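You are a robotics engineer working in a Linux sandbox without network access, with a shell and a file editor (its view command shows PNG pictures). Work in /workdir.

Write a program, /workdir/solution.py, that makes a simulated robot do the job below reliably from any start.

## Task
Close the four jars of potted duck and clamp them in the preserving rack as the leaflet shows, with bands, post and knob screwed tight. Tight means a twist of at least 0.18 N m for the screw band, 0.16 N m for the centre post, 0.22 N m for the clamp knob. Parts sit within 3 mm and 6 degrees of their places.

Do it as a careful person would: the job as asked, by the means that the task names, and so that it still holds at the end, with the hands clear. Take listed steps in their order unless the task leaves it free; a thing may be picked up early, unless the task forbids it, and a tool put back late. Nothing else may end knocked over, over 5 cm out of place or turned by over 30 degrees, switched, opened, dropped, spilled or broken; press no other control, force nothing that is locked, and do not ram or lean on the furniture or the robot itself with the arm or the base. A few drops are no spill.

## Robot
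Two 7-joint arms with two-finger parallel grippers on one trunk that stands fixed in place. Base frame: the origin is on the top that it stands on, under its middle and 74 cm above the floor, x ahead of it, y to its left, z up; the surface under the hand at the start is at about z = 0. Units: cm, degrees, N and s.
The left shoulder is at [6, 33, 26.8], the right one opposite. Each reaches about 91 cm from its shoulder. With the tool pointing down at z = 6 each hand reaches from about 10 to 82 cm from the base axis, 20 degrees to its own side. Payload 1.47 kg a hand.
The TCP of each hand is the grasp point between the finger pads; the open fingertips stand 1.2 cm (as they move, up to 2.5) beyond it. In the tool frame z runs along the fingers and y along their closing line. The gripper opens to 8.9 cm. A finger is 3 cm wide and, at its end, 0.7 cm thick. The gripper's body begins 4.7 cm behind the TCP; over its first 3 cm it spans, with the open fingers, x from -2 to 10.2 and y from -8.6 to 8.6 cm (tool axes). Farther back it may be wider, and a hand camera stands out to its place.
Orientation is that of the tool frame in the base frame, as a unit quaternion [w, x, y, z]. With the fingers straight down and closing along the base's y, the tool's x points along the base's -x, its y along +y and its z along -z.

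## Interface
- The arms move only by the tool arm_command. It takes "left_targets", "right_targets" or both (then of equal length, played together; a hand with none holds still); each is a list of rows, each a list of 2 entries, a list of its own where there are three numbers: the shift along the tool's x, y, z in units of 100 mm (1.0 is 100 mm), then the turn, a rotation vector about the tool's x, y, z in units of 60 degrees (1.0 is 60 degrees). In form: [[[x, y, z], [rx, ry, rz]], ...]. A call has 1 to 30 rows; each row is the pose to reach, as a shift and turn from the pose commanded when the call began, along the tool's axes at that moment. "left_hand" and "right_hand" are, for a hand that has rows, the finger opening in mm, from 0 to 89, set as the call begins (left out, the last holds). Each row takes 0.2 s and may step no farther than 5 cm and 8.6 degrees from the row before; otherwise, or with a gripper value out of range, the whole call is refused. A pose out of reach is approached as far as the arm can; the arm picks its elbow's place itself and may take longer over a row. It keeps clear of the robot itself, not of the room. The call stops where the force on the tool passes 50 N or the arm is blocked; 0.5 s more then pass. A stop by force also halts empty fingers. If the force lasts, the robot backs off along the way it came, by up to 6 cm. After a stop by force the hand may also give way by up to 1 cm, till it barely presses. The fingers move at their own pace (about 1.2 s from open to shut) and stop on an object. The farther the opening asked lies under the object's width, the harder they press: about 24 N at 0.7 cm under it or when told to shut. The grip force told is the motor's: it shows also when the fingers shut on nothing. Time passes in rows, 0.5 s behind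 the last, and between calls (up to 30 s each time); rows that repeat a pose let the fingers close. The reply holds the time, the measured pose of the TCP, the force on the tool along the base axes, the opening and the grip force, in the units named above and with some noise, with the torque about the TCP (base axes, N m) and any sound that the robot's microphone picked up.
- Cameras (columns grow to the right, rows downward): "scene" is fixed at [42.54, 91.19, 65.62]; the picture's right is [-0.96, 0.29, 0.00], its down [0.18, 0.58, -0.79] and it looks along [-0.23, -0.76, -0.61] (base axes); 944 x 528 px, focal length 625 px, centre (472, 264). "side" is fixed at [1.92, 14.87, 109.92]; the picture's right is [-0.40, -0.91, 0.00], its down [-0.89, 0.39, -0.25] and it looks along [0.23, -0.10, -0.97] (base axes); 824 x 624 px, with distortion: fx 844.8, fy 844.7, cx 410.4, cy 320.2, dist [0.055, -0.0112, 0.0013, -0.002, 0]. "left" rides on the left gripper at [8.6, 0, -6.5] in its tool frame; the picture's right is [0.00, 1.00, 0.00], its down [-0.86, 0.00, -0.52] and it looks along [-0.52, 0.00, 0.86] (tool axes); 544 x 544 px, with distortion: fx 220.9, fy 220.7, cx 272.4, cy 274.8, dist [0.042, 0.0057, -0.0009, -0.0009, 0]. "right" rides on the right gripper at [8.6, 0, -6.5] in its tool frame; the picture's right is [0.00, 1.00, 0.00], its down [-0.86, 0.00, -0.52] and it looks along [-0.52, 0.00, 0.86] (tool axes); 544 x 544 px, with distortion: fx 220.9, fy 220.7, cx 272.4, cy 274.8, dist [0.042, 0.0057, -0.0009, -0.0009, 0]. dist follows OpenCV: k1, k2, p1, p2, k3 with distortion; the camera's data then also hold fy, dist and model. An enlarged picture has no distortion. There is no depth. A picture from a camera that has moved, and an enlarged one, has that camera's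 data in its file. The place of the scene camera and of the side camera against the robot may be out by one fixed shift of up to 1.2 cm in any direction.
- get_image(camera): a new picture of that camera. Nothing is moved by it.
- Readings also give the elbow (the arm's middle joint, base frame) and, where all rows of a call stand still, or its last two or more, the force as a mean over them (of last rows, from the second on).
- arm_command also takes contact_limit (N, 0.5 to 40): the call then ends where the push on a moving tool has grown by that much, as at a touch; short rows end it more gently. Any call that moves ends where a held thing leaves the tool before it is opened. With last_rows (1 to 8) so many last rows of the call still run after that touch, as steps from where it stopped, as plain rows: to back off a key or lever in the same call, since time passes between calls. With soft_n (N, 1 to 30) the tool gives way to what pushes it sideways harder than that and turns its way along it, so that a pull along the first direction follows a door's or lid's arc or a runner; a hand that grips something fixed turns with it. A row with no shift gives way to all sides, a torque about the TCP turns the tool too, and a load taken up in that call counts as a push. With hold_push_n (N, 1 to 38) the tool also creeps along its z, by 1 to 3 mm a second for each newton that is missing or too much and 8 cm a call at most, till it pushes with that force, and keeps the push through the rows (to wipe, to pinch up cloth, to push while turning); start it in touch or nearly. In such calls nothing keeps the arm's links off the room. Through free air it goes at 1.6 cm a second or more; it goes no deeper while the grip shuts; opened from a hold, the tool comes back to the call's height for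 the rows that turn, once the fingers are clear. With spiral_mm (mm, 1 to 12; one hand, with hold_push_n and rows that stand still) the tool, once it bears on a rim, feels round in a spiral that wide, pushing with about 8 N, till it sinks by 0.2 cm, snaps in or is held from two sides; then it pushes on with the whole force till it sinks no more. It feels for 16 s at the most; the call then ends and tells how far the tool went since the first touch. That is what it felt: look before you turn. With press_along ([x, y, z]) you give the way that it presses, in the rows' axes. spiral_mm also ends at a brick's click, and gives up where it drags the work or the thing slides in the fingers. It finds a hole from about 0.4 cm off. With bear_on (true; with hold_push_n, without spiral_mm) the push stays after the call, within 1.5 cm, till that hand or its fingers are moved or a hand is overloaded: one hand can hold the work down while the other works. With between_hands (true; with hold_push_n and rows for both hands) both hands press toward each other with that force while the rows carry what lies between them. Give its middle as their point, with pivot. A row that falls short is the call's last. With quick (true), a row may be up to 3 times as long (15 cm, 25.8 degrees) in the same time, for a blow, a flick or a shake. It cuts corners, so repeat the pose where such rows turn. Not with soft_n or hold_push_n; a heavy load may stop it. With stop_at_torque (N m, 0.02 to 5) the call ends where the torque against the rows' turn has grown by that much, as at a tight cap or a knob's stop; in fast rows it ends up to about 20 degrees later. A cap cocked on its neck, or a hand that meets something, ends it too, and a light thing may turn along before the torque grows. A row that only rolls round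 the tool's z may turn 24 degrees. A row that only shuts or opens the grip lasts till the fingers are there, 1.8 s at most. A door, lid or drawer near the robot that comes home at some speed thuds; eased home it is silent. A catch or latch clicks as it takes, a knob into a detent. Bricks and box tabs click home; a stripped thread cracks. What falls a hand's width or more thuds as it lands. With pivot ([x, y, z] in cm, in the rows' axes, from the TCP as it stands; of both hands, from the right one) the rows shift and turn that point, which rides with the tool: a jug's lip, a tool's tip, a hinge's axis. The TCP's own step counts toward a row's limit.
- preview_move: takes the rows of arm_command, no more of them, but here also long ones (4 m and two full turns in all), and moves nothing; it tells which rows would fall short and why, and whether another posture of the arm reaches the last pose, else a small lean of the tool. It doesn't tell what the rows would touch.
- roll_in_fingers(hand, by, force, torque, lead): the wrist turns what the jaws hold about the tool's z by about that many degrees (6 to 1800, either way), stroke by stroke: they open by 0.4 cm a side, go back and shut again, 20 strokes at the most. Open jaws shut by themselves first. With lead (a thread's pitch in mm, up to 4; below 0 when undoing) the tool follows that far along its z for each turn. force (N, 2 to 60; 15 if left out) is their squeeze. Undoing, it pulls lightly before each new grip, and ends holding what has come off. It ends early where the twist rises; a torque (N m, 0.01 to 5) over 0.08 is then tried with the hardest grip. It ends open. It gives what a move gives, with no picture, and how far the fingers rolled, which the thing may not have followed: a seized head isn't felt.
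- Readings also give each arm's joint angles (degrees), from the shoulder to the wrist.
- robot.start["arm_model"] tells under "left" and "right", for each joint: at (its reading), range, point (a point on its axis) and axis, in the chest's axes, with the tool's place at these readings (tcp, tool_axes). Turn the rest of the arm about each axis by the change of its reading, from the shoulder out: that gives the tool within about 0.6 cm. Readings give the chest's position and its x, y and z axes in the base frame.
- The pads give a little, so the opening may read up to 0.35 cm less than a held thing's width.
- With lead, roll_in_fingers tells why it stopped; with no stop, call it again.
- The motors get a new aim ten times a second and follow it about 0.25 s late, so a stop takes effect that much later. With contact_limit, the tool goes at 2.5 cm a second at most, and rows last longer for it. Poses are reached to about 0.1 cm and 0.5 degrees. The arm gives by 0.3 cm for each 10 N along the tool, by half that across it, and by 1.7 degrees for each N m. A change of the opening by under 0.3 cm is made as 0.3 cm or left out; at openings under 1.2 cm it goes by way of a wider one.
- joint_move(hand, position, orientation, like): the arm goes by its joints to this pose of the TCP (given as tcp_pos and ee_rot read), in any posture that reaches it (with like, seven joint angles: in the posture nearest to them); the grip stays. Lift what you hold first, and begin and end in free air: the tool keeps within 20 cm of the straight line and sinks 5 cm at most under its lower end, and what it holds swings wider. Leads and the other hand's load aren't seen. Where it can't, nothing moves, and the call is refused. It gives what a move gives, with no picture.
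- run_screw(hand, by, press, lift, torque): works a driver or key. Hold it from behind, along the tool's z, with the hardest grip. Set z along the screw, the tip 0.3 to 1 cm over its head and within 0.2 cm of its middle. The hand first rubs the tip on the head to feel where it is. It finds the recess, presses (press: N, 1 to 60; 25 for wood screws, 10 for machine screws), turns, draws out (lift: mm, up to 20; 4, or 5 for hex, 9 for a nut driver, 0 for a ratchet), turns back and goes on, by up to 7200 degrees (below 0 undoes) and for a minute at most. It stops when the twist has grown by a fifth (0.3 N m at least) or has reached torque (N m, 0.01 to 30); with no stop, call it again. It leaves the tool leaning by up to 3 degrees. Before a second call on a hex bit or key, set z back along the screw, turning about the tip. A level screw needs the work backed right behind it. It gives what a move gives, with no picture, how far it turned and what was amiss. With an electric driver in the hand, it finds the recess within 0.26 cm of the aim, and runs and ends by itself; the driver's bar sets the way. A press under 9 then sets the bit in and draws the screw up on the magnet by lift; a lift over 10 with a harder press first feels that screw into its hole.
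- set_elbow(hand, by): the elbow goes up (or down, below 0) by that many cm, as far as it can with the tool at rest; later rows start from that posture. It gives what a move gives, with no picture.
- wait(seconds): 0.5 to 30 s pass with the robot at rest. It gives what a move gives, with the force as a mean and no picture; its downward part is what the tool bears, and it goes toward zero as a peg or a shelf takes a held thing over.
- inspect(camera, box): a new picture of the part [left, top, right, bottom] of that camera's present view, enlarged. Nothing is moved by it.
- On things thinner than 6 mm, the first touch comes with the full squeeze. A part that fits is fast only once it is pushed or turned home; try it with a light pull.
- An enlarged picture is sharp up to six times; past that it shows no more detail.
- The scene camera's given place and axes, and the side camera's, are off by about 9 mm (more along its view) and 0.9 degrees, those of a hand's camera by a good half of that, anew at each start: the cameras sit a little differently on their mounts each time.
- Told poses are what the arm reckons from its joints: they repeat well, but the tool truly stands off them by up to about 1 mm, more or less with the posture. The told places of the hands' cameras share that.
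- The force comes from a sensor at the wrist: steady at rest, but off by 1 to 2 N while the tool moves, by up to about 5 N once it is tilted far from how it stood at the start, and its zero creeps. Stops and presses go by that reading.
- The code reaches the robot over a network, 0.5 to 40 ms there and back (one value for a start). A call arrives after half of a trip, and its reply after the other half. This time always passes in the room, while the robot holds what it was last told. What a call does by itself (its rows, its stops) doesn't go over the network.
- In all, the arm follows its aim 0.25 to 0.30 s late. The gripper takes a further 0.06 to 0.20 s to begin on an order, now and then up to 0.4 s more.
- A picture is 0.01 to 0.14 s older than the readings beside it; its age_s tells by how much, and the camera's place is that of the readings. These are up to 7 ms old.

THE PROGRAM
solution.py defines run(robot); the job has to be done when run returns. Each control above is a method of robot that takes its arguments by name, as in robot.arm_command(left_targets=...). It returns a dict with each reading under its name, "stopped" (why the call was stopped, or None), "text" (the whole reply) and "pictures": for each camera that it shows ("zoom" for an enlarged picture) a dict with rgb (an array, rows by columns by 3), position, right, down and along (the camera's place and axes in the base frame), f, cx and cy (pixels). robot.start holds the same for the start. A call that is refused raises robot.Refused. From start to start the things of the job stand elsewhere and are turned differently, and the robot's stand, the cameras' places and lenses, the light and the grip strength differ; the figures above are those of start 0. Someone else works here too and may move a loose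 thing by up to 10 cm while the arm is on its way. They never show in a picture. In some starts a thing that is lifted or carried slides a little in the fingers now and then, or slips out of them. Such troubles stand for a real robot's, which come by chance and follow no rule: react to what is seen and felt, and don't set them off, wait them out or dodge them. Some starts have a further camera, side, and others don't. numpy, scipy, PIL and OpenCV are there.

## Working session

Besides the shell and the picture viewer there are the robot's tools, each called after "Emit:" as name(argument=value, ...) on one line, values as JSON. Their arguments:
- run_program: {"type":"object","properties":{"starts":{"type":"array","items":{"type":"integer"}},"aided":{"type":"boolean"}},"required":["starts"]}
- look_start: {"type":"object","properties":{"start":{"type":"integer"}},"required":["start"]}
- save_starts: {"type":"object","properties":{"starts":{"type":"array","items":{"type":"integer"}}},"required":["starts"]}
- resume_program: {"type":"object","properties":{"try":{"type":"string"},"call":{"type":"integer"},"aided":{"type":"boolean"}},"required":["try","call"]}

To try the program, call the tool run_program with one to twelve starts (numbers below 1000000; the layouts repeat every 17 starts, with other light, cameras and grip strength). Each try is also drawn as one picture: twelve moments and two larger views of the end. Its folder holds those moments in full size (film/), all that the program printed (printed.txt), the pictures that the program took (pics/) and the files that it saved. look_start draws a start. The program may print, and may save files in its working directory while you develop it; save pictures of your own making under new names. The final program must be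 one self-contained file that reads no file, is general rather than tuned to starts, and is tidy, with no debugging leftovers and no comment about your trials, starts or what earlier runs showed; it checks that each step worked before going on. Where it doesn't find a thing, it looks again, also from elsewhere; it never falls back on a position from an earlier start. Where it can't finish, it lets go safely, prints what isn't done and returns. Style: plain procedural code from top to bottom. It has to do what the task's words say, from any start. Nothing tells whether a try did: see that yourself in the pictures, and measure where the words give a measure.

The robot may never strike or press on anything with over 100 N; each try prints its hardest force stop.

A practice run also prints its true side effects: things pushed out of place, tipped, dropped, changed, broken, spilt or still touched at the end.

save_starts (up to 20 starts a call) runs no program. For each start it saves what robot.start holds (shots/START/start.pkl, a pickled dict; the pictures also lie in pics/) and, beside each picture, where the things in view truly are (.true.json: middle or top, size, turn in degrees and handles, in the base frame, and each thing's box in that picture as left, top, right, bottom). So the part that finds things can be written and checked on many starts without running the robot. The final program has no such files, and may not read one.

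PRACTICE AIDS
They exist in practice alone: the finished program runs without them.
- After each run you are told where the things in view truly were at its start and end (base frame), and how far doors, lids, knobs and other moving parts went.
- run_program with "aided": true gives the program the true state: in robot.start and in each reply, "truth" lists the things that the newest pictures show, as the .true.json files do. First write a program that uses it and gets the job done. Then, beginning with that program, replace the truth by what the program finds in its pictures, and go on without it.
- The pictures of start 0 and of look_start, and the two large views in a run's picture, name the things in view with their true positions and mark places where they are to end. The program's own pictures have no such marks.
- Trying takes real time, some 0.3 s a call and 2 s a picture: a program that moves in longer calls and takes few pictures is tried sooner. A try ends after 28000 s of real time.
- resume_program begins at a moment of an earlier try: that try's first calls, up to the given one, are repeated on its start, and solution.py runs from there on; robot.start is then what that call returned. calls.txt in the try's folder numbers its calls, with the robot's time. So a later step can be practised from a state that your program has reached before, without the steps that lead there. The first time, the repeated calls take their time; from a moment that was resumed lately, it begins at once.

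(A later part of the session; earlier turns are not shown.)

```bash
cd /workdir; sed -n 1,470p dev/main.py
```

```text
"""Closes four jars of potted duck and clamps them in the preserving rack.

Lengths are in cm and angles in degrees. A pose is a 4 x 4 matrix; a part's own frame has its
origin in the middle of its underside and z along its axis.
"""
import cv2
import numpy as np
from numpy.linalg import inv, norm
from scipy.optimize import least_squares
from scipy.spatial.transform import Rotation

X, Y, Z = 0, 1, 2
OTHER = {"left": "right", "right": "left"}
SIDE = {"left": 1, "right": -1}

# The arms.
SHOULDER = {"left": np.array([6.0, 33.0, 26.8]), "right": np.array([6.0, -33.0, 26.8])}
JOINT_SIGN = {"left": np.array([-1, 1, -1, 1, -1, 1, -1]), "right": np.ones(7)}
JOINT_LOW = np.array([-171, -80, -171, 30, -171, -90, -170])
JOINT_HIGH = np.array([171, 114, 171, 177, 171, 174, 170])
UPPER_ARM = np.array([5.25, 0, 29.3])
FOREARM = np.array([-7.75, 0, 34.25])
WRIST = np.array([-7.6, 0, 24.7])
FLANGE = np.diag([-1.0, -1.0, 1.0])
HOVER = 22
BLOCKED = 100

# The rack.
PLATE = 0.66
RINGS = [(4.3, 4.3), (-4.3, 4.3), (-4.3, -4.3), (4.3, -4.3)]
HOLES = [(1.4 * i, 1.4 * j) for i in range(-6, 7) for j in range(-6, 7) if 1.2 < np.hypot(i, j) < 6.4]
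CROSS_ARM = np.array([(0.3, 1.8), (4.88, 6.37), (6.37, 4.88), (1.8, 0.3)])
CROSS_EDGES = [[(*start * flip, 0.33), (*end * flip, 0.33)] for start, end in zip(CROSS_ARM, CROSS_ARM[1:])
               for flip in ((1, 1), (1, -1), (-1, 1), (-1, -1))]

# How things look. circles: (x, y, radius, height); walls: (radius, low, high) of cylinders whose
# sides show; opaque: (x, y, inner radius, outer radius, low, high) of tubes that hide edges;
# face: (radius, height) of a ring on the top face, where the colour is taken; fallen: the look to an
# eye that is lower than the slope given with it.
LOOKS = {
    "rack": dict(
        circles=[(0, 0, 9.75, PLATE)] + [(x, y, r, 2.06) for x, y in RINGS for r in (2.86, 2.98)]
        + [(x, y, 0.17, PLATE) for x, y in HOLES],
        opaque=[(x, y, 2.69, 2.98, PLATE, 2) for x, y in RINGS], face=(9.3, PLATE)),
    "leaflet": dict(
        lines=[[(0, -21.4, 0.2), (0, 21.4, 0.2)]] + [[(0, y, 0.2), (6, y, 9)] for y in (-21.4, 0, 21.4)],
        face=(0, 0)),
    "cross": dict(
        circles=[(0, 0, 0.33, 1.8), (0, 0, 1.68, 1.75)], lines=CROSS_EDGES,
        opaque=[(0, 0, -1, 1.68, 0, 1.75)], face=(1.0, 1.8)),
    "knob": dict(
        circles=[(0, 0, 0.32, 2.1), (0, 0, 1.85, 2.1), (0, 0, 1.87, 0.7)],
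        walls=[(1.86, 0.7, 2.1)], opaque=[(0, 0, -1, 1.85, 0.7, 2.1)], face=(1.1, 2.1),
        fallen=dict(
            slope=0, circles=[(0, 0, 0.42, 0), (0, 0, 0.86, 0), (0, 0, 0.89, 0.68), (0, 0, 1.86, 0.68), (0, 0, 1.86, 2.1)],
            walls=[(1.86, 0.7, 2.1)], opaque=[(0, 0, -1, 1.85, 0.7, 2.1), (0, 0, -1, 0.86, 0, 0.7)])),
    "band": dict(
        circles=[(0, 0, 1.576, 2.1), (0, 0, 2.548, 2.04), (0, 0, 2.55, 0.08)], walls=[(2.545, 0, 2)],
        opaque=[(0, 0, 1.58, 2.5, 1.8, 2.04), (0, 0, 2.25, 2.54, 0, 2)], face=(2.05, 2.1),
        fallen=dict(
            slope=0, circles=[(0, 0, 2.52, 0), (0, 0, 2.4, 0), (0, 0, 2.29, 0.13), (0, 0, 1.578, 1.87), (0, 0, 2.548, 2.04)],
            walls=[(2.545, 0, 2)], opaque=[(0, 0, 1.58, 2.5, 1.9, 2.04), (0, 0, 2.3, 2.54, 0.1, 2)])),
    "jar": dict(
        circles=[(0, 0, 1.92, 6.2), (0, 0, 1.94, 7.2), (0, 0, 2.245, 7.2), (0, 0, 2.245, 5.8),
                 (0, 0, 2.45, 4.92), (0, 0, 2.6, 0.15)], walls=[(2.59, 0.3, 5.2)],
        opaque=[(0, 0, -1, 2.44, 0, 4.92), (0, 0, -1, 2.24, 4.92, 5.8), (0, 0, -1, 1.92, 5.8, 6.2)],
        face=(1.2, 5.8),
        fallen=dict(
            slope=0.8, circles=[(0, 0, 2.24, 7.2), (0, 0, 1.92, 6.2), (0, 0, 2.42, 4.8), (0, 0, 2.34, 0.4), (0, 0, 2.6, 0.15)],
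            walls=[(2.6, 0.3, 5.2), (2.4, 0.5, 4.8), (2.245, 5.9, 7.1)],
            opaque=[(0, 0, -1, 2.35, 0.4, 4.8), (0, 0, -1, 2.2, 4.8, 5.5), (0, 0, -1, 1.92, 5.5, 6.2)])),
    "lid": dict(
        circles=[(0, 0, 2.217, 1.25), (0, 0, 2.235, 0.8), (0, 0, 1.868, 0.8), (0, 0, 1.75, 0),
                 (0, 0, 2.25, 0.64)],
        opaque=[(0, 0, 1.8, 2.25, 0, 0.78)], face=(1.0, 1.3),
        fallen=dict(
            slope=0, circles=[(0, 0, 1.74, 0), (0, 0, 1.88, 0.62), (0, 0, 2.25, 0.62), (0, 0, 2.22, 1.25)],
            opaque=[(0, 0, -1, 2.24, 0.64, 1.25), (0, 0, -1, 1.86, 0.15, 0.62)])),
    "post": dict(
        circles=[(0, 0, 1.21, 8), (0, 0, 0.2, 11), (0, 0, 0.29, 8), (0, 0, 1.245, 5.1), (0, 0, 0.91, 1.45),
                 (0, 0, 0.9, 0)], walls=[(0.9, 0, 5.1), (1.245, 5.1, 8), (0.29, 8, 11)],
        opaque=[(0, 0, -1, 0.9, 0, 5.1), (0, 0, -1, 1.22, 5.1, 8), (0, 0, -1, 0.29, 8, 10.9)], face=(0.8, 8)),
}
SEAL = (2.06, 0.62)

# How parts are handled. body: (radius, low, high) of the cylinders that they fill; width and at: the width
# and the height at which they are gripped; bite: how far the fingertips reach past that; slant: the steepest
# grip; entry and rest: how far over its final place a part first meets its seat, and how far over it it
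# rests before it is screwed; tight: the twist asked for (N m); sure: the score that a picture has to give.
PARTS = {
    "rack": dict(count=1, body=[(9.8, 0, 0.7)], sure=0.45),
    "post": dict(count=1, body=[(1.25, 0, 8), (0.3, 8, 11)], width=2.5, at=6.4, bite=1.2, slant=90,
                 entry=1.45, rest=0.4, tight=0.16, sure=0.55),
    "jar": dict(count=4, body=[(2.6, 0, 7.2)], width=5.2, at=4.4, bite=1.6, slant=72, entry=1.45, rest=0, sure=0.5),
    "lid": dict(count=4, body=[(2.25, 0, 1.3)], width=4.5, at=1, bite=0.5, slant=45, entry=0.65, rest=0, sure=0.55),
    "band": dict(count=4, body=[(2.55, 0, 2.1)], width=5.1, at=1.3, bite=1, slant=30,
                 entry=1.85, rest=0.55, tight=0.18, sure=0.65),
    "cross": dict(count=1, body=[(8, 0, 0.5), (1.7, 0, 1.8)], width=3.4, at=1.2, bite=0.55, slant=20,
                  entry=2.9, rest=0, sure=0.6),
    "knob": dict(count=1, body=[(1.9, 0, 2.1)], width=3.8, at=1.4, bite=1, slant=30,
                 entry=1.1, rest=0.7, tight=0.22, sure=0.6),
    "leaflet": dict(count=1, body=[], sure=0.55),
}
PITCHES = [0] + [sign * pitch for pitch in (10, 20, 30, 45, 60, 72, 90, 115, 135, 150, 165) for sign in (1, -1)] + [180]
MEETING = (38, 0, 27)
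STROKE = 30
HEAVY = 7
DIRECTIONS = 12

rig = {}
things = []


# ---------------------------------------------------------------- poses

def spin(axis, degrees):
    """Rotation matrices about a coordinate axis."""
    angle = np.radians(degrees)
    i, j = (axis + 1) % 3, (axis + 2) % 3
    matrix = np.zeros(np.shape(angle) + (3, 3))
    matrix[..., axis, axis] = 1
    matrix[..., i, i] = matrix[..., j, j] = np.cos(angle)
    matrix[..., j, i] = np.sin(angle)
    matrix[..., i, j] = -np.sin(angle)
    return matrix


def frame(position=(0, 0, 0), rotation=np.eye(3)):
    position = np.asarray(position, float)
    pose = np.zeros(np.broadcast_shapes(position.shape[:-1], rotation.shape[:-2]) + (4, 4))
    pose[..., :3, :3], pose[..., :3, 3], pose[..., 3, 3] = rotation, position, 1
    return pose


def up(distance):
    return frame([0, 0, distance])


def turned(degrees, axis=Z):
    return frame(rotation=spin(axis, degrees))


def pointing(position, yaw, pitch=0):
    """A tool pose with the fingers down, the camera toward yaw and the fingers swung that way by pitch."""
    return frame(position, spin(Z, yaw) @ spin(X, 180) @ spin(Y, pitch))


def nudge(steps):
    """Poses from shifts and rotation vectors."""
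    steps = np.asarray(steps, float)
    return frame(steps[..., :3], Rotation.from_rotvec(steps[..., 3:], degrees=True).as_matrix())


def as_step(pose):
    return np.r_[pose[:3, 3], Rotation.from_matrix(pose[:3, :3]).as_rotvec(degrees=True)]


def apart(pose, other, distance, angle):
    """Whether two poses differ by more than a distance or an angle."""
    step = as_step(inv(pose) @ other)
    return norm(step[:3]) > distance or norm(step[3:]) > angle


def carry(pose, points):
    return points @ np.swapaxes(pose[..., :3, :3], -1, -2) + pose[..., None, :3, 3]


def lean(pose):
    """The angle between a pose's z and the vertical."""
    return np.degrees(np.arccos(np.clip(pose[..., Z, Z], -1, 1)))


def bearing(origin, target):
    return np.degrees(np.arctan2(target[Y] - origin[Y], target[X] - origin[X]))


def levelled(pose):
    """The pose tipped the least way to stand upright, lie flat or stand on its head."""
    heading = spin(Z, bearing((0, 0), pose[:3, Z]))
    return frame(pose[:3, 3], heading @ spin(Y, (45 - lean(pose)) % 90 - 45) @ heading.T @ pose[:3, :3])


def centre_of(kind, pose):
    return (pose @ up(PARTS[kind]["body"][-1][2] / 2))[..., :3, 3]


def top(thing):
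    return carry(thing["pose"], np.array([[0, 0, LOOKS[thing["kind"]]["face"][1]]]))[0]


# ---------------------------------------------------------------- the arms' geometry

def forward(hand, joints):
    """The tool's pose and the balls (x, y, z, radius) that fill the arm, from its joint angles."""
    joints = np.asarray(joints) * JOINT_SIGN[hand]
    links = [spin(Z, joints[..., 0])]
    for k in range(1, 7):
        links.append(links[-1] @ spin(Y if k % 2 else Z, joints[..., k]))
    elbow = SHOULDER[hand] + links[2] @ UPPER_ARM
    wrist = elbow + links[3] @ FOREARM
    centres = [elbow, SHOULDER[hand] + links[2] @ [0, 0, 21], wrist, wrist + links[5] @ [-7.6, 0, 3]]
    centres += [elbow + links[3] @ [-7.75, 0, length] for length in (5, 12, 19, 26)]
    centres = np.stack(centres, -2)
    radii = np.broadcast_to([7, 6, 6, 4.8, 5, 5, 5, 5.5], centres.shape[:-1])
    return frame(wrist + links[5] @ WRIST, links[6] @ FLANGE), np.concatenate([centres, radii[..., None]], -1)


def postures(hand, pose):
    """All the joint angles, in steps of the last joint, that bring the tool to a pose."""
    q7 = np.tile(np.arange(-170, 170, 1.5), 4)
    wrist_branch, shoulder_branch = np.repeat([[1, 1, -1, -1], [1, -1, 1, -1]], len(q7) // 4, axis=1)
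    link6 = pose[:3, :3] @ FLANGE @ spin(Z, -q7)
    span = pose[:3, 3] - link6 @ WRIST - SHOULDER[hand]
    upper, fore = norm(UPPER_ARM), norm(FOREARM)
    straight = np.arccos(UPPER_ARM @ FOREARM / (upper * fore))
    with np.errstate(invalid="ignore"):
        q4 = np.degrees(straight + np.arccos(((span ** 2).sum(1) - upper ** 2 - fore ** 2) / (2 * upper * fore)))
        span4 = spin(Y, -q4) @ UPPER_ARM + FOREARM
        span6 = np.einsum("nji,nj->ni", link6, span)
        sin5 = -span6[:, Y] / span4[:, X]
        cos5 = wrist_branch * np.sqrt(1 - sin5 ** 2)
    q5 = np.degrees(np.arctan2(sin5, cos5))
    q6 = np.degrees(np.arctan2(span4[:, X] * cos5, span4[:, Z]) - np.arctan2(span6[:, X], span6[:, Z]))
    q6 = (q6 + 180) % 360 - 180
    link3 = link6 @ spin(Y, -q6) @ spin(Z, -q5) @ spin(Y, -q4)
    q2 = shoulder_branch * np.degrees(np.arccos(np.clip(link3[:, Z, Z], -1, 1)))
    q1 = np.degrees(np.arctan2(shoulder_branch * link3[:, Y, Z], shoulder_branch * link3[:, X, Z]))
    q3 = np.degrees(np.arctan2(shoulder_branch * link3[:, Z, Y], -shoulder_branch * link3[:, Z, X]))
    joints = np.stack([q1, q2, q3, q4, q5, q6, q7], 1) * JOINT_SIGN[hand]
    return joints[((joints > JOINT_LOW) & (joints < JOINT_HIGH)).all(1)]


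def finger_length(gap):
    """How far the fingertips stand beyond the TCP at an opening."""
    return np.sqrt(5.5 ** 2 - (gap / 2 - 0.9) ** 2) - 3.0


def gripper(gap):
    """The balls that fill the gripper, in the tool's frame."""
    half, tip = gap / 2, finger_length(gap)
    finger = [(x, half + 0.35, tip - 0.4, 0.4) for x in (-1.1, 0, 1.1)]
    finger += [(x, half + out, tip - back, out) for x in (-0.85, 0.85) for out, back in ((0.55, 1.6), (0.7, 3))]
    finger += [(0, half + 1.4, tip - 4.3, 1.1), (0, half + 2.2, -3.8, 1.2), (0, half + 3, -5.6, 1.4),
               (0, 4.6, -7.5, 1.7), (0, 2.5, -6.6, 2.2), (0, 1.5, -9.5, 3.1), (-3.6, 0.8, -9.2, 1.7)]
    body = [(0, 0, -6.6, 2.2), (0, 0, -13, 3.9), (0, 0, -17, 4.2), (8.6, 0, -6.7, 1.8), (6, 0, -8.5, 1.2)]
    return np.array(finger + [(x, -y, z, r) for x, y, z, r in finger] + body)


def placed(poses, balls):
    """Balls carried to each of the poses."""
    centres = carry(poses, balls[:, :3])
    return np.concatenate([centres, np.broadcast_to(balls[:, 3:], centres.shape[:-1] + (1,))], -1)


# ---------------------------------------------------------------- keeping clear

def obstacles(hand, skip=(), other_joints=None):
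    """What an arm must keep clear of, as poses and sizes (half x, half y, radius, low, high, rounding)."""
    blocks = [(frame(), (200, 200, 0, -9, 0, 0)), (frame([78, 0, 0]), (10, 200, 0, 0, 200, 0)),
              (frame(), (0, 0, 2.2, 0, 150, 0)), (frame(), (0, 0, 5, 0, 10, 0)),
              (frame([-2.5, 0, 0]), (10.5, 3, 0, 9.5, 14, 0))]
    for shoulder in SHOULDER.values():
        base = frame([*shoulder[:2], 0])
        blocks += [(base, (0, 0, 6.4, 0, 2, 0)), (base, (0, 0, 5, 0, 20, 0)), (base, (0, 0, 7.5, 20, 34, 0))]
    for thing in things:
        if thing["kind"] == "leaflet":
            blocks.append((thing["pose"] @ turned(34, Y) @ frame([5, 0, 0]), (5, 21.5, 0, 0, 31, 0)))
        elif not any(thing is skipped for skipped in skip):
            blocks += [(thing["pose"], (0, 0, *body, 0)) for body in PARTS[thing["kind"]]["body"]]
        if thing["kind"] == "rack":
            blocks += [(thing["pose"] @ frame([x, y, 0]), (0, 0, 3, 0, 2.1, 0)) for x, y in RINGS]
    other_tool, other_arm = forward(OTHER[hand], rig["parked"][OTHER[hand]] if other_joints is None else other_joints)
    upper_arm = np.linspace([*SHOULDER[OTHER[hand]], 14], [*other_arm[0, :3], 12], 4)
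    for ball in np.r_[upper_arm, other_arm[2:] + (0, 0, 0, 1.5), placed(other_tool, gripper(5.2))]:
        blocks.append((frame(ball[:3]), (0, 0, 0, 0, 0, ball[3])))
    return inv(np.array([pose for pose, _ in blocks])), np.array([size for _, size in blocks], float)


def crowding(balls, around, margin):
    """A cost for each set of balls that grows as they come within the margin of obstacles."""
    frames, sizes = around
    sets = len(balls)
    balls = balls.reshape(-1, 4)
    local, sizes = carry(frames, balls[:, :3]), sizes[:, None]
    flat = norm(np.maximum(np.abs(local[..., :2]) - sizes[..., :2], 0), axis=-1) - sizes[..., 2]
    tall = np.maximum(sizes[..., 3] - local[..., Z], local[..., Z] - sizes[..., 4])
    room = np.hypot(np.maximum(flat, 0), np.maximum(tall, 0)) - sizes[..., 5] - balls[:, 3]
    room = room.reshape(len(frames), sets, -1).min(2)
    return 4 * (np.clip(1 - room / margin, 0, 2) ** 2).max(0) + (np.clip(1 - room / margin, 0, 2) ** 2).sum(0) \
        + BLOCKED * (room.min(0) < -0.1)


def strain(hand, joints, around):
    """A cost for each posture: low with the elbow up, the joints off their limits and the arm in the clear."""
    poses, balls = forward(hand, joints)
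    slack = np.minimum(joints - JOINT_LOW, JOINT_HIGH - joints)
    aside = joints[:, 0] * JOINT_SIGN[hand][0] - bearing(SHOULDER[hand], poses[0, :3, 3])
    return (0.015 * (np.abs(joints[:, 2]) + np.abs(joints[:, 4]) + np.abs(aside)) + 6 * (joints[:, 5] < 10)
            + 3 * (np.clip(1 - slack / 18, 0, 1) ** 2).sum(1) + crowding(balls, around, 5))


def hovering(pose):
    raised = pose.copy()
    raised[..., Z, 3] = np.maximum(pose[..., Z, 3], HOVER)
    return raised


def best_way(hand, ways, gap, around, bias=0, roll=0, limit=BLOCKED):
    """Chooses among ways, each a list of tool poses from a hover inward.

    Returns the cost, the index of the way and the joint angles along it. With roll, the last joint has
    to be able to turn that far clockwise.
    """
    ways = np.asarray(ways)
    costs = bias + crowding(placed(ways, gripper(gap)), around, 2)
    best = (limit, None, None)
    for index in np.argsort(costs):
        if costs[index] >= best[0]:
            break
        inner, outer = postures(hand, ways[index, -1]), postures(hand, ways[index, 0])
        inner = inner[np.abs(inner[:, 6] + JOINT_SIGN[hand][6] * roll) < JOINT_HIGH[6] - 10 * (roll > 0)]
        if len(inner) and len(outer):
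            apart = norm(inner[:, None] - outer, axis=2)
            outer = outer[apart.argmin(1)]
            total = costs[index] + strain(hand, inner, around) + 0.5 * strain(hand, outer, around) \
                + BLOCKED * (apart.min(1) > 90)
            k = total.argmin()
            if total[k] < best[0]:
                best = (total[k], index, (outer[k], inner[k]))
    return best


def route(hand, target):
    """The postures to pass on the way to a target posture."""
    start = np.array(rig["now"][hand + "_joint angles"])
    around = obstacles(hand, other_joints=rig["now"][OTHER[hand] + "_joint angles"])
    balls = gripper(rig["now"][hand + "_finger_gap"])
    if rig["held"][hand]:
        part, grip = rig["held"][hand]
        load = [(0, 0, height, radius) for radius, low, high in PARTS[part["kind"]]["body"] for height in (low, high)]
        balls = np.concatenate([balls, placed(inv(grip), np.array(load))])
    halfway = forward(hand, (start + target) / 2)[0]
    middle = forward(hand, np.array([start, target]))[0][:, :3, 3].mean(0)
    routes = [[start, target]]
    for x, z in ((middle[X], middle[Z] + 3), (middle[X] + 8, middle[Z] + 3), (36, 30), (30, 38)):
        options = postures(hand, frame([x, middle[Y], z], halfway[:3, :3]))
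        if len(options):
            routes.append([start, options[norm(options - (start + target) / 2, axis=1).argmin()], target])
    costs = []
    for stops in routes:
        poses, arm = forward(hand, np.linspace(stops[:-1], stops[1:], 13))
        tips = poses[..., :3, 3]
        bulge = norm(tips - np.linspace(tips[0], tips[-1], 13), axis=-1).max()
        costs.append(len(stops) + 20 * (bulge > 17) + crowding(arm[None], around, 4)[0]
                     + crowding(placed(poses, balls)[None], around, 4)[0])
    return routes[int(np.argmin(costs))][1:]


# ---------------------------------------------------------------- moving

def order(control, **arguments):
    """Calls one of the robot's moving controls and returns why it stopped, if it did."""
    rig["now"] = getattr(rig["robot"], control)(**arguments)
    return rig["now"]["stopped"]


def tool(hand):
    w, x, y, z = rig["now"][hand + "_ee_rot"]
    return frame(rig["now"][hand + "_tcp_pos"], Rotation.from_quat([x, y, z, w]).as_matrix())


def steer(hand, steps, **options):
    """Moves the tool through steps, each a shift and a rotation vector from its present aim."""
    rows = [[(step[:3] / 10).tolist(), (step[3:] / 60).tolist()] for step in np.asarray(steps, float)]
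    return order("arm_command", **{hand + "_targets": rows}, **options)


def glide(hand, goal, pace=3.5, **options):
    """Moves the tool to a pose in a straight line."""
    step = as_step(inv(tool(hand)) @ goal)
    count = int(min(max(norm(step[:3]) / pace, norm(step[3:]) / 7), 29)) + 1
    return steer(hand, np.linspace(0, 1, count + 1)[1:, None] * step, **options)


def set_gap(hand, gap):
    """Drives the fingers to an opening and returns the one that they reach."""
    steer(hand, np.zeros((1, 6)), **{hand + "_hand": round(10 * gap, 1)})
    return rig["now"][hand + "_finger_gap"]


def rise(hand):
    if tool(hand)[Z, 3] < HOVER - 2:
        glide(hand, hovering(tool(hand)))


def swing(hand, joints):
    """Moves an arm to a posture, by its joints or else by leading the tool that way; tells whether it got there."""
    way = forward(hand, np.linspace(rig["now"][hand + "_joint angles"], joints, 9))[0]
    position, (x, y, z, w) = way[-1, :3, 3].tolist(), Rotation.from_matrix(way[-1, :3, :3]).as_quat().tolist()
    try:
        return not order("joint_move", hand=hand, position=position, orientation=[w, x, y, z], like=joints.tolist())
    except rig["robot"].Refused:
        return not any(glide(hand, pose) or apart(tool(hand), pose, 2, 8) for pose in way[1:])


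def travel(hand, joints):
    """Takes an arm through free air to a posture; tells whether it got there."""
    rise(hand)
    if np.abs(joints - rig["now"][hand + "_joint angles"]).max() < 4:
        return True
    return all(swing(hand, stop) for stop in route(hand, joints))


def park(hand):
    return travel(hand, rig["parked"][hand])


def bring(hand, joints):
    """Parks the other arm and takes this one to a posture."""
    park(OTHER[hand])
    return travel(hand, joints)


def rest_posture(hand, pose):
    options = postures(hand, pose)
    return options[strain(hand, options, (inv(frame())[None], np.zeros((1, 6)))).argmin()]


# ---------------------------------------------------------------- pictures

def camera_pose(shot):
    return frame(shot["position"], np.stack([shot["right"], shot["down"], shot["along"]], 1))


def edge_distances(rgb):
    """For each direction of an edge, how far each pixel is from an edge that runs that way."""
    soft = cv2.GaussianBlur(np.sqrt(rgb.astype(np.float32) + 10), (0, 0), 1.3)
    across, down = cv2.Sobel(soft, -1, 1, 0), cv2.Sobel(soft, -1, 0, 1)
    channel = np.argmax(across ** 2 + down ** 2, 2)[..., None]
    across, down = (200 * np.take_along_axis(slope, channel, 2)[..., 0] for slope in (across, down))
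    floor = np.clip(2 * np.median(np.hypot(across, down)), 50, 120)
    edges = cv2.Canny(across.astype(np.int16), down.astype(np.int16), floor, 2 * floor, L2gradient=True) > 0
    direction = np.arctan2(across, -down) / np.pi * DIRECTIONS
    distances = np.zeros((DIRECTIONS,) + edges.shape, np.float16)
    for k in range(DIRECTIONS):
        alike = np.abs((direction - k + DIRECTIONS / 2) % DIRECTIONS - DIRECTIONS / 2) < 1.1
        distances[k] = np.minimum(cv2.distanceTransform((~(edges & alike)).astype(np.uint8), cv2.DIST_L2, 5), 250)
    return distances


def as_view(hand, shot):
    told = camera_pose(shot)
    return dict(pose=told @ rig["mount"][hand], tool=told @ inv(rig["lens"][hand]), rgb=shot["rgb"], f=shot["f"],
                centre=np.array([shot["cx"], shot["cy"]]), distances=edge_distances(shot["rgb"]))


def enlarged(hand, box):
    return rig["robot"].inspect(camera=hand, box=[int(edge) for edge in box])["pictures"]["zoom"]


def wide_view(hand):
    """One sharp picture of all that a hand's camera sees beyond the fingers, joined from six."""
    focal, centre, rgb = 640, 820, np.zeros((1060, 1640, 3), np.uint8)
    for left in (0, 177, 354):
        for upper in (0, 160):
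            shot = enlarged(hand, (left, upper, left + 190, upper + 190))
            scale = focal / shot["f"]
            shift = centre - scale * np.array([shot["cx"], shot["cy"]]) + (scale - 1) / 2
            cv2.warpAffine(shot["rgb"], np.c_[scale * np.eye(2), shift], rgb.shape[1::-1], rgb,
                           borderMode=cv2.BORDER_TRANSPARENT)
```

```bash
cd /workdir; sed -n 470,940p dev/main.py
```

```text
                           borderMode=cv2.BORDER_TRANSPARENT)
    return as_view(hand, dict(shot, rgb=rgb, f=focal, cx=centre, cy=centre))


def close_view(hand, kind, pose, margin=1.5):
    """An enlarged picture of the place where a thing is thought to be."""
    camera = rig["robot"].start["pictures"][hand]
    corners = [(x * (radius + margin), y * (radius + margin), height) for radius, low, high in PARTS[kind]["body"]
               for height in (low, high) for x, y in ((1, 0), (-1, 0), (0, 1), (0, -1))]
    seen = carry(inv(tool(hand) @ rig["lens"][hand] @ rig["mount"][hand]) @ pose, np.array(corners))
    rays = seen[:, :2] / np.maximum(seen[:, 2:], 1)
    at = rays * (1 + 0.045 * np.minimum((rays ** 2).sum(1, keepdims=True), 2)) * camera["f"] + (camera["cx"], camera["cy"])
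    size = camera["rgb"].shape[0]
    half = np.clip(np.ptp(at, axis=0).max() / 2, 46, size / 2)
    middle = np.clip((at.min(0) + at.max(0)) / 2, half, size - half)
    return as_view(hand, enlarged(hand, np.r_[middle - half, middle + half]))


def pixels(view, poses, points):
    seen = carry((inv(view["pose"]) @ poses).astype(np.float32), points.astype(np.float32))
    return seen[..., :2] / np.maximum(seen[..., 2:], 0.1) * np.float32(view["f"]) + view["centre"].astype(np.float32)


def outline(looks, eye):
    """Points and tangents of the edges that show to an eye in the thing's frame."""
    if "fallen" in looks and eye[Z] < looks["fallen"]["slope"] * norm(eye[:2]):
        looks = looks["fallen"]
    points, tangents = [], []
    for x, y, radius, height in looks.get("circles", []):
        angles = np.linspace(0, 2 * np.pi, int(min(4 + 16 * radius, 44)), endpoint=False) + 0.7 * height
        points.append(np.stack([x + radius * np.cos(angles), y + radius * np.sin(angles), 0 * angles + height], 1))
        tangents.append(np.stack([-np.sin(angles), np.cos(angles), 0 * angles], 1))
    lines = list(looks.get("lines", []))
    for radius, low, high in looks.get("walls", []):
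        if norm(eye[:2]) > 1.5 * radius:
            for angle in np.arctan2(eye[Y], eye[X]) + np.array([-1, 1]) * np.arccos(radius / norm(eye[:2])):
                lines.append([(radius * np.cos(angle), radius * np.sin(angle), height) for height in (low, high)])
    for start, end in np.array(lines):
        points.append(np.linspace(start, end, int(min(3 + 2.5 * norm(end - start), 42)))[1:-1])
        tangents.append(np.tile((end - start) / norm(end - start), (len(points[-1]), 1)))
    points, tangents = np.concatenate(points), np.concatenate(tangents)
    rays, shown = eye - points + 1e-6, np.ones(len(points), bool)
    for x, y, inner, outer, low, high in looks.get("opaque", []):
        reach = (np.linspace(low + 0.02, high - 0.02, 24)[:, None] - points[:, Z]) / rays[:, Z]
        radius = norm(points[:, :2] + reach[..., None] * rays[:, :2] - (x, y), axis=2)
        shown &= ~((reach > 0) & (reach < 1) & (radius > inner + 0.03) & (radius < outer - 0.03)).any(0)
    return points[shown], tangents[shown]


def support(view, poses, edges, slack):
    """For each pose, the share of an outline that lies on edges of the picture, within slack pixels."""
    points, tangents = edges
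    at = pixels(view, poses, points)
    run = pixels(view, poses, points + 0.05 * tangents) - at
    direction = np.rint(np.arctan2(run[..., 1], run[..., 0]) / np.pi * DIRECTIONS).astype(int) % DIRECTIONS
    height, width = view["rgb"].shape[:2]
    column, row = np.clip(at[..., 0], 0, width - 1).astype(int), np.clip(at[..., 1], 0, height - 1).astype(int)
    inside = (column > 0) & (column < width - 1) & (row > 0) & (row < height - 1)
    return (inside / (1 + (view["distances"][direction, row, column].astype(np.float32) / slack) ** 2)).mean(-1)


def fit(view, kind, pose, spread, tries=3, rounds=28):
    """The pose near a guess at which a thing's outline suits the picture best, and how well it does.

    spread tells how uncertain the guess is, as shifts of its top face and turns about it.
    """
    spread = np.maximum(spread, 1e-4)
    pivot = up(LOOKS[kind]["face"][1])
    scale = view["f"] / max((inv(view["pose"]) @ pose @ pivot)[Z, 3], 5)
    random = np.random.default_rng(0)
    results = []
    for attempt in range(tries):
        mean, cover, found = np.zeros(6), np.diag(spread ** 2), pose
        if attempt % 3 == 1:
            cover[3:5, 3:5] *= 0.01
        coarse = max(spread[X] * scale * (0.2 if attempt % 3 == 2 else 0.5), 2)
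        for k, slack in enumerate(np.geomspace(coarse, 1.5, rounds)):
            if k % 7 == 0:
                edges = outline(LOOKS[kind], (inv(found) @ view["pose"])[:3, 3])
            steps = random.multivariate_normal(mean, cover, 240, check_valid="ignore")
            scores = support(view, pose @ pivot @ nudge(steps) @ inv(pivot), edges, slack)
            scores -= 0.005 * ((steps / spread) ** 2).sum(1)
            best = steps[np.argsort(-scores)[:30]]
            cover = 0.3 * cover + 0.7 * (best - mean).T @ (best - mean) / len(best)
            mean = best.mean(0)
            found = pose @ pivot @ nudge(mean) @ inv(pivot)
        results.append((float(support(view, found, edges, 2)) - 0.005 * ((mean / spread) ** 2).sum(), attempt, found))
    score, _, found = max(results)
    return found, score


def colour_suits(view, kind, poses):
    """Whether the face that shows at each pose has the colour of that kind of thing."""
    kind = "seal" if kind == "lid" and (poses[..., Z, Z] < 0).all() else kind
    radius, height = SEAL if kind == "seal" else LOOKS[kind]["face"]
    if kind in ("band", "knob") and (np.abs(poses[..., Z, Z]) < 0.5).all():
        radius, height = 1, PARTS[kind]["at"]
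    ring = carry(turned(np.arange(0, 360, 45)), np.array([[radius, 0, height]]))[:, 0]
    at = pixels(view, poses, np.r_[ring, [[0, 0, height]]])
    at = np.clip(at, 0, np.array(view["rgb"].shape[1::-1]) - 1).astype(int)
    samples = view["rgb"][at[..., 1], at[..., 0]] + 1.0
    red, green, blue = np.moveaxis(np.median(samples[..., :-1, :], -2), -1, 0)
    hole = samples[..., -1, :].sum(-1) / (red + green + blue)
    grey = (green > 0.8 * red) & (green < 1.2 * red) & (blue > 0.75 * green)
    return {"jar": (green > 0.75 * red) & (blue < 0.86 * green) & (blue > 0.25 * green),
            "lid": (green > 0.9 * red) & (blue > 0.76 * green) & (green > 80),
            "seal": (green < 0.68 * red) & (blue < 0.45 * red),
            "band": (blue < 0.45 * green) | ((red > 235) & (hole < 0.8)),
            "knob": (green < 0.5 * red) | ((red > 200) & (green < 0.85 * red) & (blue > 0.85 * green)),
            "post": grey, "cross": grey}.get(kind, red > 0)


def doubt(kind, shift, tilt):
    tilt = min(tilt, 1) if kind in ("rack", "leaflet") else tilt
    return [shift, shift, shift, tilt, tilt, 3 * (kind in ("rack", "cross", "leaflet"))]


def refit(view, kind, pose, shift):
    """Fits a thing that may be tilted, starting both from a guess and from that guess set level."""
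    face = up(LOOKS[kind]["face"][1])
    guesses = (pose, levelled(pose @ face) @ inv(face))
    return max((fit(view, kind, guess, doubt(kind, shift, 10)) for guess in guesses), key=lambda each: each[1])


def candidates(view, kind, stances):
    """Poses that a thing of a kind may have in a wide view, each with its score.

    stances are the poses in which it may rest over a spot of the table.
    """
    looks = LOOKS[kind]
    keyed = kind in ("rack", "cross")
    rims = dict(circles=[circle for circle in looks["circles"] if circle[:2] == (0, 0)]) if keyed else looks
    xs, ys = np.arange(42 if kind == "leaflet" else -9, 66, 0.35), np.arange(-60, 84, 0.35)
    spots = np.stack(np.meshgrid(xs, ys, 0, indexing="ij"), -1)[:, :, 0]
    face = stances[0] @ up(looks["face"][1])
    at = pixels(view, up(face[Z, 3]), spots)
    inside = ((at > 5) & (at < np.array(view["rgb"].shape[1::-1]) - 5)).all(2)
    slack = 0.25 * view["f"] / (view["pose"] - face)[Z, 3]
    scores = np.zeros((len(stances),) + inside.shape, np.float32)
    for stance, plane in zip(stances, scores):
        edges = [each[::2] for each in outline(rims, (inv(stance) @ up(50))[:3, 3])]
        plane[inside] = np.concatenate([support(view, poses, edges, slack) * colour_suits(view, kind, poses)
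                                        for poses in np.array_split(frame(spots[inside]) @ stance, 30)])
    likeliest, scores = np.asarray(stances)[scores.argmax(0)], scores.max(0)
    peaks = (scores == cv2.dilate(scores, np.ones((9, 9)))) & (scores > 0.35)
    count = 1 if kind in ("rack", "leaflet") else PARTS[kind]["count"] + 8
    found = []
    for pose in (frame(spots[peaks]) @ likeliest[peaks])[np.argsort(-scores[peaks])[:count]]:
        poses = pose @ turned(np.arange(-45, 45, 3.0) if keyed else np.zeros(1))
        pose = poses[support(view, poses, outline(looks, (inv(pose) @ view["pose"])[:3, 3]), slack).argmax()]
        found.append(fit(view, kind, pose, doubt(kind, 0.6, 12), rounds=21))
    return sorted(found, key=lambda each: -each[1])


# ---------------------------------------------------------------- finding things

def known(kind, fitted=False):
    return [thing for thing in things if thing["kind"] == kind and thing["fitted"] == fitted]


def forget(thing):
    things[:] = [each for each in things if each is not thing]


def covers(view, thing, point):
    """Whether a point lies, in a view, in front of or behind a thing."""
    ray = point - view["pose"][:3, 3]
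    for radius, low, high in PARTS[thing["kind"]]["body"][-1:] if thing["kind"] == "cross" else PARTS[thing["kind"]]["body"]:
        axis = carry(thing["pose"], np.linspace([0, 0, low], [0, 0, high], 6)) - view["pose"][:3, 3]
        if norm(np.cross(axis, ray / norm(ray)), axis=1).min() < radius + 0.3:
            return True
    return False


def printed(point):
    """Whether a point lies on or behind the leaflet, whose drawings look like the parts."""
    spots = [inv(leaflet["pose"]) @ np.r_[point, 1] for leaflet in known("leaflet")]
    return any(spot[X] > -0.5 and abs(spot[Y]) < 22 for spot in spots)


def new_thing(kind, pose, score):
    return dict(kind=kind, pose=pose, score=score, fitted=False, tight=False, lost=False, failures=[])


def look_around(hand, kinds):
    """Enters the things of these kinds that a hand's camera sees from where it is."""
    wide = wide_view(hand)
    for kind in kinds:
        for pose, score in candidates(wide, kind, [up(0 if kind in ("rack", "leaflet") else 0.45)]):
            thing = new_thing(kind, pose, score)
            same = [each for each in things if each["kind"] == kind and norm(top(each) - top(thing)) < 3]
            hidden = kind != "rack" and any(covers(wide, each, top(thing)) for each in things
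                                            if each["kind"] not in (kind, "rack") and each["score"] > score - 0.1)
            if score < 0.45 or hidden or any(each["fitted"] or each["score"] > 0.7 for each in same):
                continue
            if kind != "leaflet":
                if printed(top(thing)):
                    continue
                view = close_view(hand, kind, pose)
                thing["pose"], thing["score"] = refit(view, kind, pose, 0.4)
                if not colour_suits(view, kind, thing["pose"]) or abs(thing["pose"][Z, 3] - 0.5) > 2:
                    continue
            if thing["score"] > max([PARTS[kind]["sure"]] + [each["score"] for each in same]):
                for each in same:
                    forget(each)
                things.append(thing)
        spare = PARTS[kind]["count"] - len(known(kind, fitted=True))
        for thing in sorted(known(kind), key=lambda each: -each["score"])[spare:]:
            forget(thing)


def lookouts():
    """Tool poses that overlook the table: first from above, then from lower down and aslant."""
    high = [(hand, pointing([23, y, 44], 0, 14)) for hand, y in (("left", 16), ("left", 58), ("right", 2), ("right", -20))]
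    low = [(hand, pointing([x, y, 32], yaw * SIDE[hand], 5))
           for hand, x, y, yaw in (("left", 38, 30, 60), ("left", 32, 60, -40), ("right", 40, -18, 50), ("right", 22, -6, -20))]
    return high + low


def missing(kinds):
    return [kind for kind in kinds if len(known(kind)) + len(known(kind, fitted=True)) < PARTS[kind]["count"]]


def survey(kinds):
    """Looks from one place after another till all the things of these kinds are known."""
    for hand, pose in lookouts():
        if not missing(kinds):
            return
        if bring(hand, rest_posture(hand, pose)):
            look_around(hand, kinds)


def landings(kind):
    """Groups of stances in which a part may come to rest after a fall."""
    radius, height = PARTS[kind]["body"][0][0], PARTS[kind]["body"][-1][2]
    ways = [frame(), up(height) @ turned(180, Y)] if "fallen" in LOOKS[kind] else [frame()]
    levels = (0.7,) if kind in ("jar", "post") else (1, 7.8)
    lying = turned(np.arange(0, 360, 10)) @ up(radius + 0.5) @ turned(90, Y) @ up(-height / 2)
    return [[up(level) @ way] for level in levels for way in ways] + [lying] * (kind not in ("lid", "cross"))


def perched(kind, pose):
    """Whether a part is too high up to lie on the table."""
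    return centre_of(kind, pose)[Z] > PARTS[kind]["body"][-1][2] / 2 + 3.5


def could_lie(hand, kind, pose):
    """Whether a lost part could be at a pose: in free room, low down unless a jar bears it, and not edge-on."""
    centre, height = centre_of(kind, pose), PARTS[kind]["body"][-1][2]
    alike = [norm(centre_of(kind, thing["pose"]) - centre) for thing in things if thing["kind"] == kind]
    jars = [norm((thing["pose"][:3, 3] - centre)[:2]) for thing in things if thing["kind"] == "jar"]
    crown = np.array([[[*centre[:2], centre[Z] + min(0.4 * height, 1), 0.2]]])
    eye = (inv(pose) @ tool(hand) @ rig["lens"][hand])[:3, 3]
    return (min(alike, default=9) > 3 and crowding(crown, obstacles(hand), 1)[0] < BLOCKED
            and (not perched(kind, pose) or min(jars, default=9) < 4) and not printed(centre)
            and (kind != "lid" or abs(eye[Z]) > 0.45 * norm(eye)))


def look_for(hand, kind):
    """What a hand's camera sees that may be a lost part of a kind, however it lies."""
    wide = wide_view(hand)
    hints = [hint for stances in landings(kind) for hint in candidates(wide, kind, stances)
             if hint[1] > 0.45 and could_lie(hand, kind, hint[0])]
    finds = []
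    for guess, _ in sorted(hints, key=lambda hint: -hint[1])[:8]:
        view = close_view(hand, kind, guess)
        pose, score = refit(view, kind, guess, 0.5)
        if score > PARTS[kind]["sure"] and colour_suits(view, kind, pose) and could_lie(hand, kind, pose):
            finds.append(new_thing(kind, pose, score + 0.07 * (lean(pose) > 120) - 0.12 * perched(kind, pose)))
    return finds


def search(hand, kind):
    """Enters a part that has been moved or has fallen, looking from where a hand is and then from elsewhere."""
    rise(hand)
    glide(hand, up(HOVER + 7 - tool(hand)[Z, 3]) @ tool(hand))
    finds = look_for(hand, kind)
    for hand, pose in lookouts():
        if all(find["score"] < 0.72 for find in finds) and bring(hand, rest_posture(hand, pose)):
            finds += look_for(hand, kind)
    if finds:
        things.append(max(finds, key=lambda find: find["score"]))


def calibrate(hand, rack):
    """Finds how a hand's camera truly sits on its mount, from views of the rack all round the tool's axis."""
    around = obstacles(hand)
    heading = bearing(SHOULDER[hand], rack["pose"][:3, 3])
    for pitch in (0, 20, 40):
        aim = pointing(rack["pose"][:3, 3], heading, pitch)
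        poses = [aim @ turned(roll) @ frame([-aside, 0, -distance])
                 for roll, aside, distance in ((-135, 0, 17), (-45, 0, 22), (45, 0, 17), (135, 0, 22), (80, 6, 20))]
        plans = [best_way(hand, [[pose]], 8.9, around) for pose in poses]
        if all(cost < 15 for cost, _, _ in plans):
            break
    cameras, sights = [], []
    for _, _, joints in plans:
        if joints and bring(hand, joints[0]):
            view = close_view(hand, "rack", rack["pose"])
            pose, score = fit(view, "rack", rack["pose"], [0.7, 0.7, 0.7, 1.5, 1.5, 2], rounds=35)
            if score > 0.55:
                cameras.append(view["pose"] @ inv(rig["mount"][hand]))
                sights.append(inv(view["pose"]) @ pose)
    if len(sights) < 4:
        return False
    corners = np.array([(x, y, PLATE) for x in (-7, 7) for y in (-7, 7)])

    def errors(step):
        points = carry(np.array(cameras) @ nudge(step) @ np.array(sights), corners)
        return np.r_[(points - points.mean(0)).ravel(), (points[..., Z] - PLATE).ravel(), 0.04 * step]

    solution = least_squares(errors, np.zeros(6), loss="soft_l1", f_scale=0.05)
    if np.abs(solution.fun).max() > 0.25:
        return False
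    rig["mount"][hand] = nudge(solution.x)
    rack["pose"] = levelled(cameras[0] @ rig["mount"][hand] @ sights[0])
    rack["pose"][Z, 3] = 0
    return True


def take_stock():
    """Calibrates both hand cameras on the rack and finds all the parts."""
    for hand in SIDE:
        for _ in range(3):
            survey(["rack"])
            if missing(["rack"]):
                raise RuntimeError("the rack is not to be seen")
            if calibrate(hand, known("rack")[0]):
                break
            forget(known("rack")[0])
        else:
            raise RuntimeError(f"the {hand} camera could not be calibrated")
    for hand, pose in lookouts()[:4]:
        if bring(hand, rest_posture(hand, pose)):
            look_around(hand, [kind for kind in LOOKS if kind != "rack"])
    survey(list(LOOKS))


# ---------------------------------------------------------------- taking hold

def grips(kind, pitch):
    """The tool poses, in a part's frame, that hold it at a pitch, as deep as the table under it allows."""
    part = PARTS[kind]
    from_below = min(part["bite"], part["body"][-1][2] - part["at"] - 0.15)
    bite = np.interp(abs(pitch), (0, 45, 90, 180), (part["bite"], part["bite"] / 2, 0.7, from_below))
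    yaws = np.arange(0, 360, 90 if kind == "cross" else 15)
    return turned(yaws) @ pointing([0, 0, part["at"]], 0, pitch) @ up(bite - finger_length(part["width"]))


def steep(thing, grip):
    """Whether a grip is so far from a part's top that the hand could not set it in its place."""
    return 180 - lean(grip) > PARTS[thing["kind"]]["slant"] + 20


def standoff(kind):
    """From a grip back to where the fingertips are clear of the part."""
    part = PARTS[kind]
    return up(part["at"] - part["bite"] - part["body"][-1][2] - 1.5)


def shunned(hand, thing, poses):
    """A cost for tool poses that are like those in which a hand has failed with a thing."""
    cost = np.zeros(len(poses))
    for failed in [pose for each, pose in thing["failures"] if each == hand]:
        angles = Rotation.from_matrix((inv(failed) @ poses)[:, :3, :3]).magnitude()
        cost += 1.5 + 5 * np.exp(-(angles / 0.6) ** 2)
    return cost


def fail(hand, thing, pose):
    thing["failures"].append((hand, pose))
    return False


def plan_hold(hand, thing, pitch, roll=0):
    """The best way for a hand to take hold of a thing at a pitch: its cost, the grip and the posture to start in."""
    kind = thing["kind"]
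    holds = grips(kind, pitch)
    inner = thing["pose"] @ holds
    outer = inner @ standoff(kind)
    bias = 0.15 * min(abs(pitch), 180 - abs(pitch)) + shunned(hand, thing, inner)
    cost, index, joints = best_way(hand, np.stack([hovering(outer), outer, inner], 1), PARTS[kind]["width"] + 1.6,
                                   obstacles(hand, [thing]), bias, roll)
    return (cost, holds[index], joints[0]) if joints else (np.inf, None, None)


def plan_release(hand, thing, grip, goal):
    """The best way to bring a held thing to a goal: its cost, the goal as turned for it and the posture to start in."""
    kind = thing["kind"]
    goals = goal @ turned(np.arange(0, 360, 90 if kind == "cross" else 15))
    ways = np.stack([hovering(goals @ grip), up(PARTS[kind]["entry"] + 1.5) @ goals @ grip, goals @ grip], 1)
    cost, index, joints = best_way(hand, ways, PARTS[kind]["width"] + 1.2, obstacles(hand, [thing]),
                                   shunned(hand, thing, ways[:, -1]))
    return (cost, goals[index], joints[0]) if joints else (np.inf, None, None)


def plan_passing(giver, thing, grip):
    """The best way to pass a held part to the other hand, which takes it from its top with the fingers crosswise.

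    Returns the cost, the giver's posture, the taker's grip and the taker's posture to start in.
    """
    width, taker = PARTS[thing["kind"]]["width"], OTHER[giver]
    takes = np.array([take for take in grips(thing["kind"], 0) if abs(take[:3, Y] @ grip[:3, Y]) < 0.13])
    around = obstacles(giver, [thing])
    best = (np.inf, None, None, None)
    for tilt in (90, 60, 30, 0):
        poses = frame(MEETING) @ turned(SIDE[giver] * tilt, X) @ turned(np.arange(0, 360, 30))
        for pose in poses[lean(poses @ grip) > 82]:
            cost, _, giving = best_way(giver, [[pose @ grip @ up(-8), pose @ grip]], width, around)
            if giving and cost < best[0]:
                more, index, taking = best_way(taker, np.stack([pose @ takes @ up(-9), pose @ takes], 1), width + 1.6,
                                               obstacles(taker, [thing], giving[1]))
                if taking and cost + more < best[0]:
                    best = (cost + more, giving[1], takes[index], taking[0])
    return best


def choose_hold(thing, goal):
    """The best hand, grip and starting posture for a thing that is to be carried to a goal, with their cost."""
    best = (np.inf, None)
    for pitch in PITCHES:
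        for hand in SIDE:
            if abs(pitch) <= PARTS[thing["kind"]]["slant"] and 0.15 * abs(pitch) < best[0] - 3:
                cost, grip, joints = plan_hold(hand, thing, pitch)
                if cost < best[0]:
                    cost += plan_release(hand, thing, grip, goal)[0]
                if cost < best[0]:
                    best = (cost, (hand, grip, joints))
    if best[1] is None and "fallen" in LOOKS[thing["kind"]]:
        holds = [(*plan_hold(hand, thing, pitch), hand) for pitch in PITCHES for hand in SIDE]
        for cost, grip, joints, hand in sorted(holds, key=lambda hold: hold[0]):
            if grip is not None and steep(thing, grip) and plan_passing(hand, thing, grip)[0] < np.inf:
                return cost, (hand, grip, joints)
    return best


def sight(hand, thing, tilt=False):
    """Measures anew where a thing stands, from close by; tells whether it is there."""
    kind = thing["kind"]
    view = close_view(hand, kind, thing["pose"])
    if tilt:
        pose, score = refit(view, kind, thing["pose"], 0.3)
    elif thing["fitted"] or kind == "rack":
        pose, score = fit(view, kind, thing["pose"], np.multiply(doubt(kind, 0.3, 0), [1, 1, 0.1, 0, 0, 0.3]))
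    else:
        pose, score = fit(view, kind, thing["pose"], doubt(kind, 0.5, 0))
    if score > PARTS[kind]["sure"] - 0.15:
        thing["pose"] = pose
    return score > PARTS[kind]["sure"] - 0.15


def gripping(hand, kind):
    return -0.45 < rig["now"][hand + "_finger_gap"] - PARTS[kind]["width"] < 0.3


def close_in(hand, thing, grip):
    """Brings the open fingers from a hover round a thing, looking at it on the way; tells whether they got there."""
    kind, planned = thing["kind"], thing["pose"] @ grip
    set_gap(hand, PARTS[kind]["width"] + 1.6)
    for near in (False, True):
        thing["lost"] = not sight(hand, thing, tilt=near and not thing["fitted"])
        if thing["lost"] or apart(planned, thing["pose"] @ grip, 1.5, 7):
            return False
        if glide(hand, thing["pose"] @ grip @ standoff(kind), 1, contact_limit=6):
            return fail(hand, thing, planned)
    glide(hand, thing["pose"] @ grip, 0.3, contact_limit=5)
    if apart(tool(hand), thing["pose"] @ grip, 0.35, 3):
        glide(hand, thing["pose"] @ grip @ standoff(kind), 1)
        return fail(hand, thing, planned)
    return True
```

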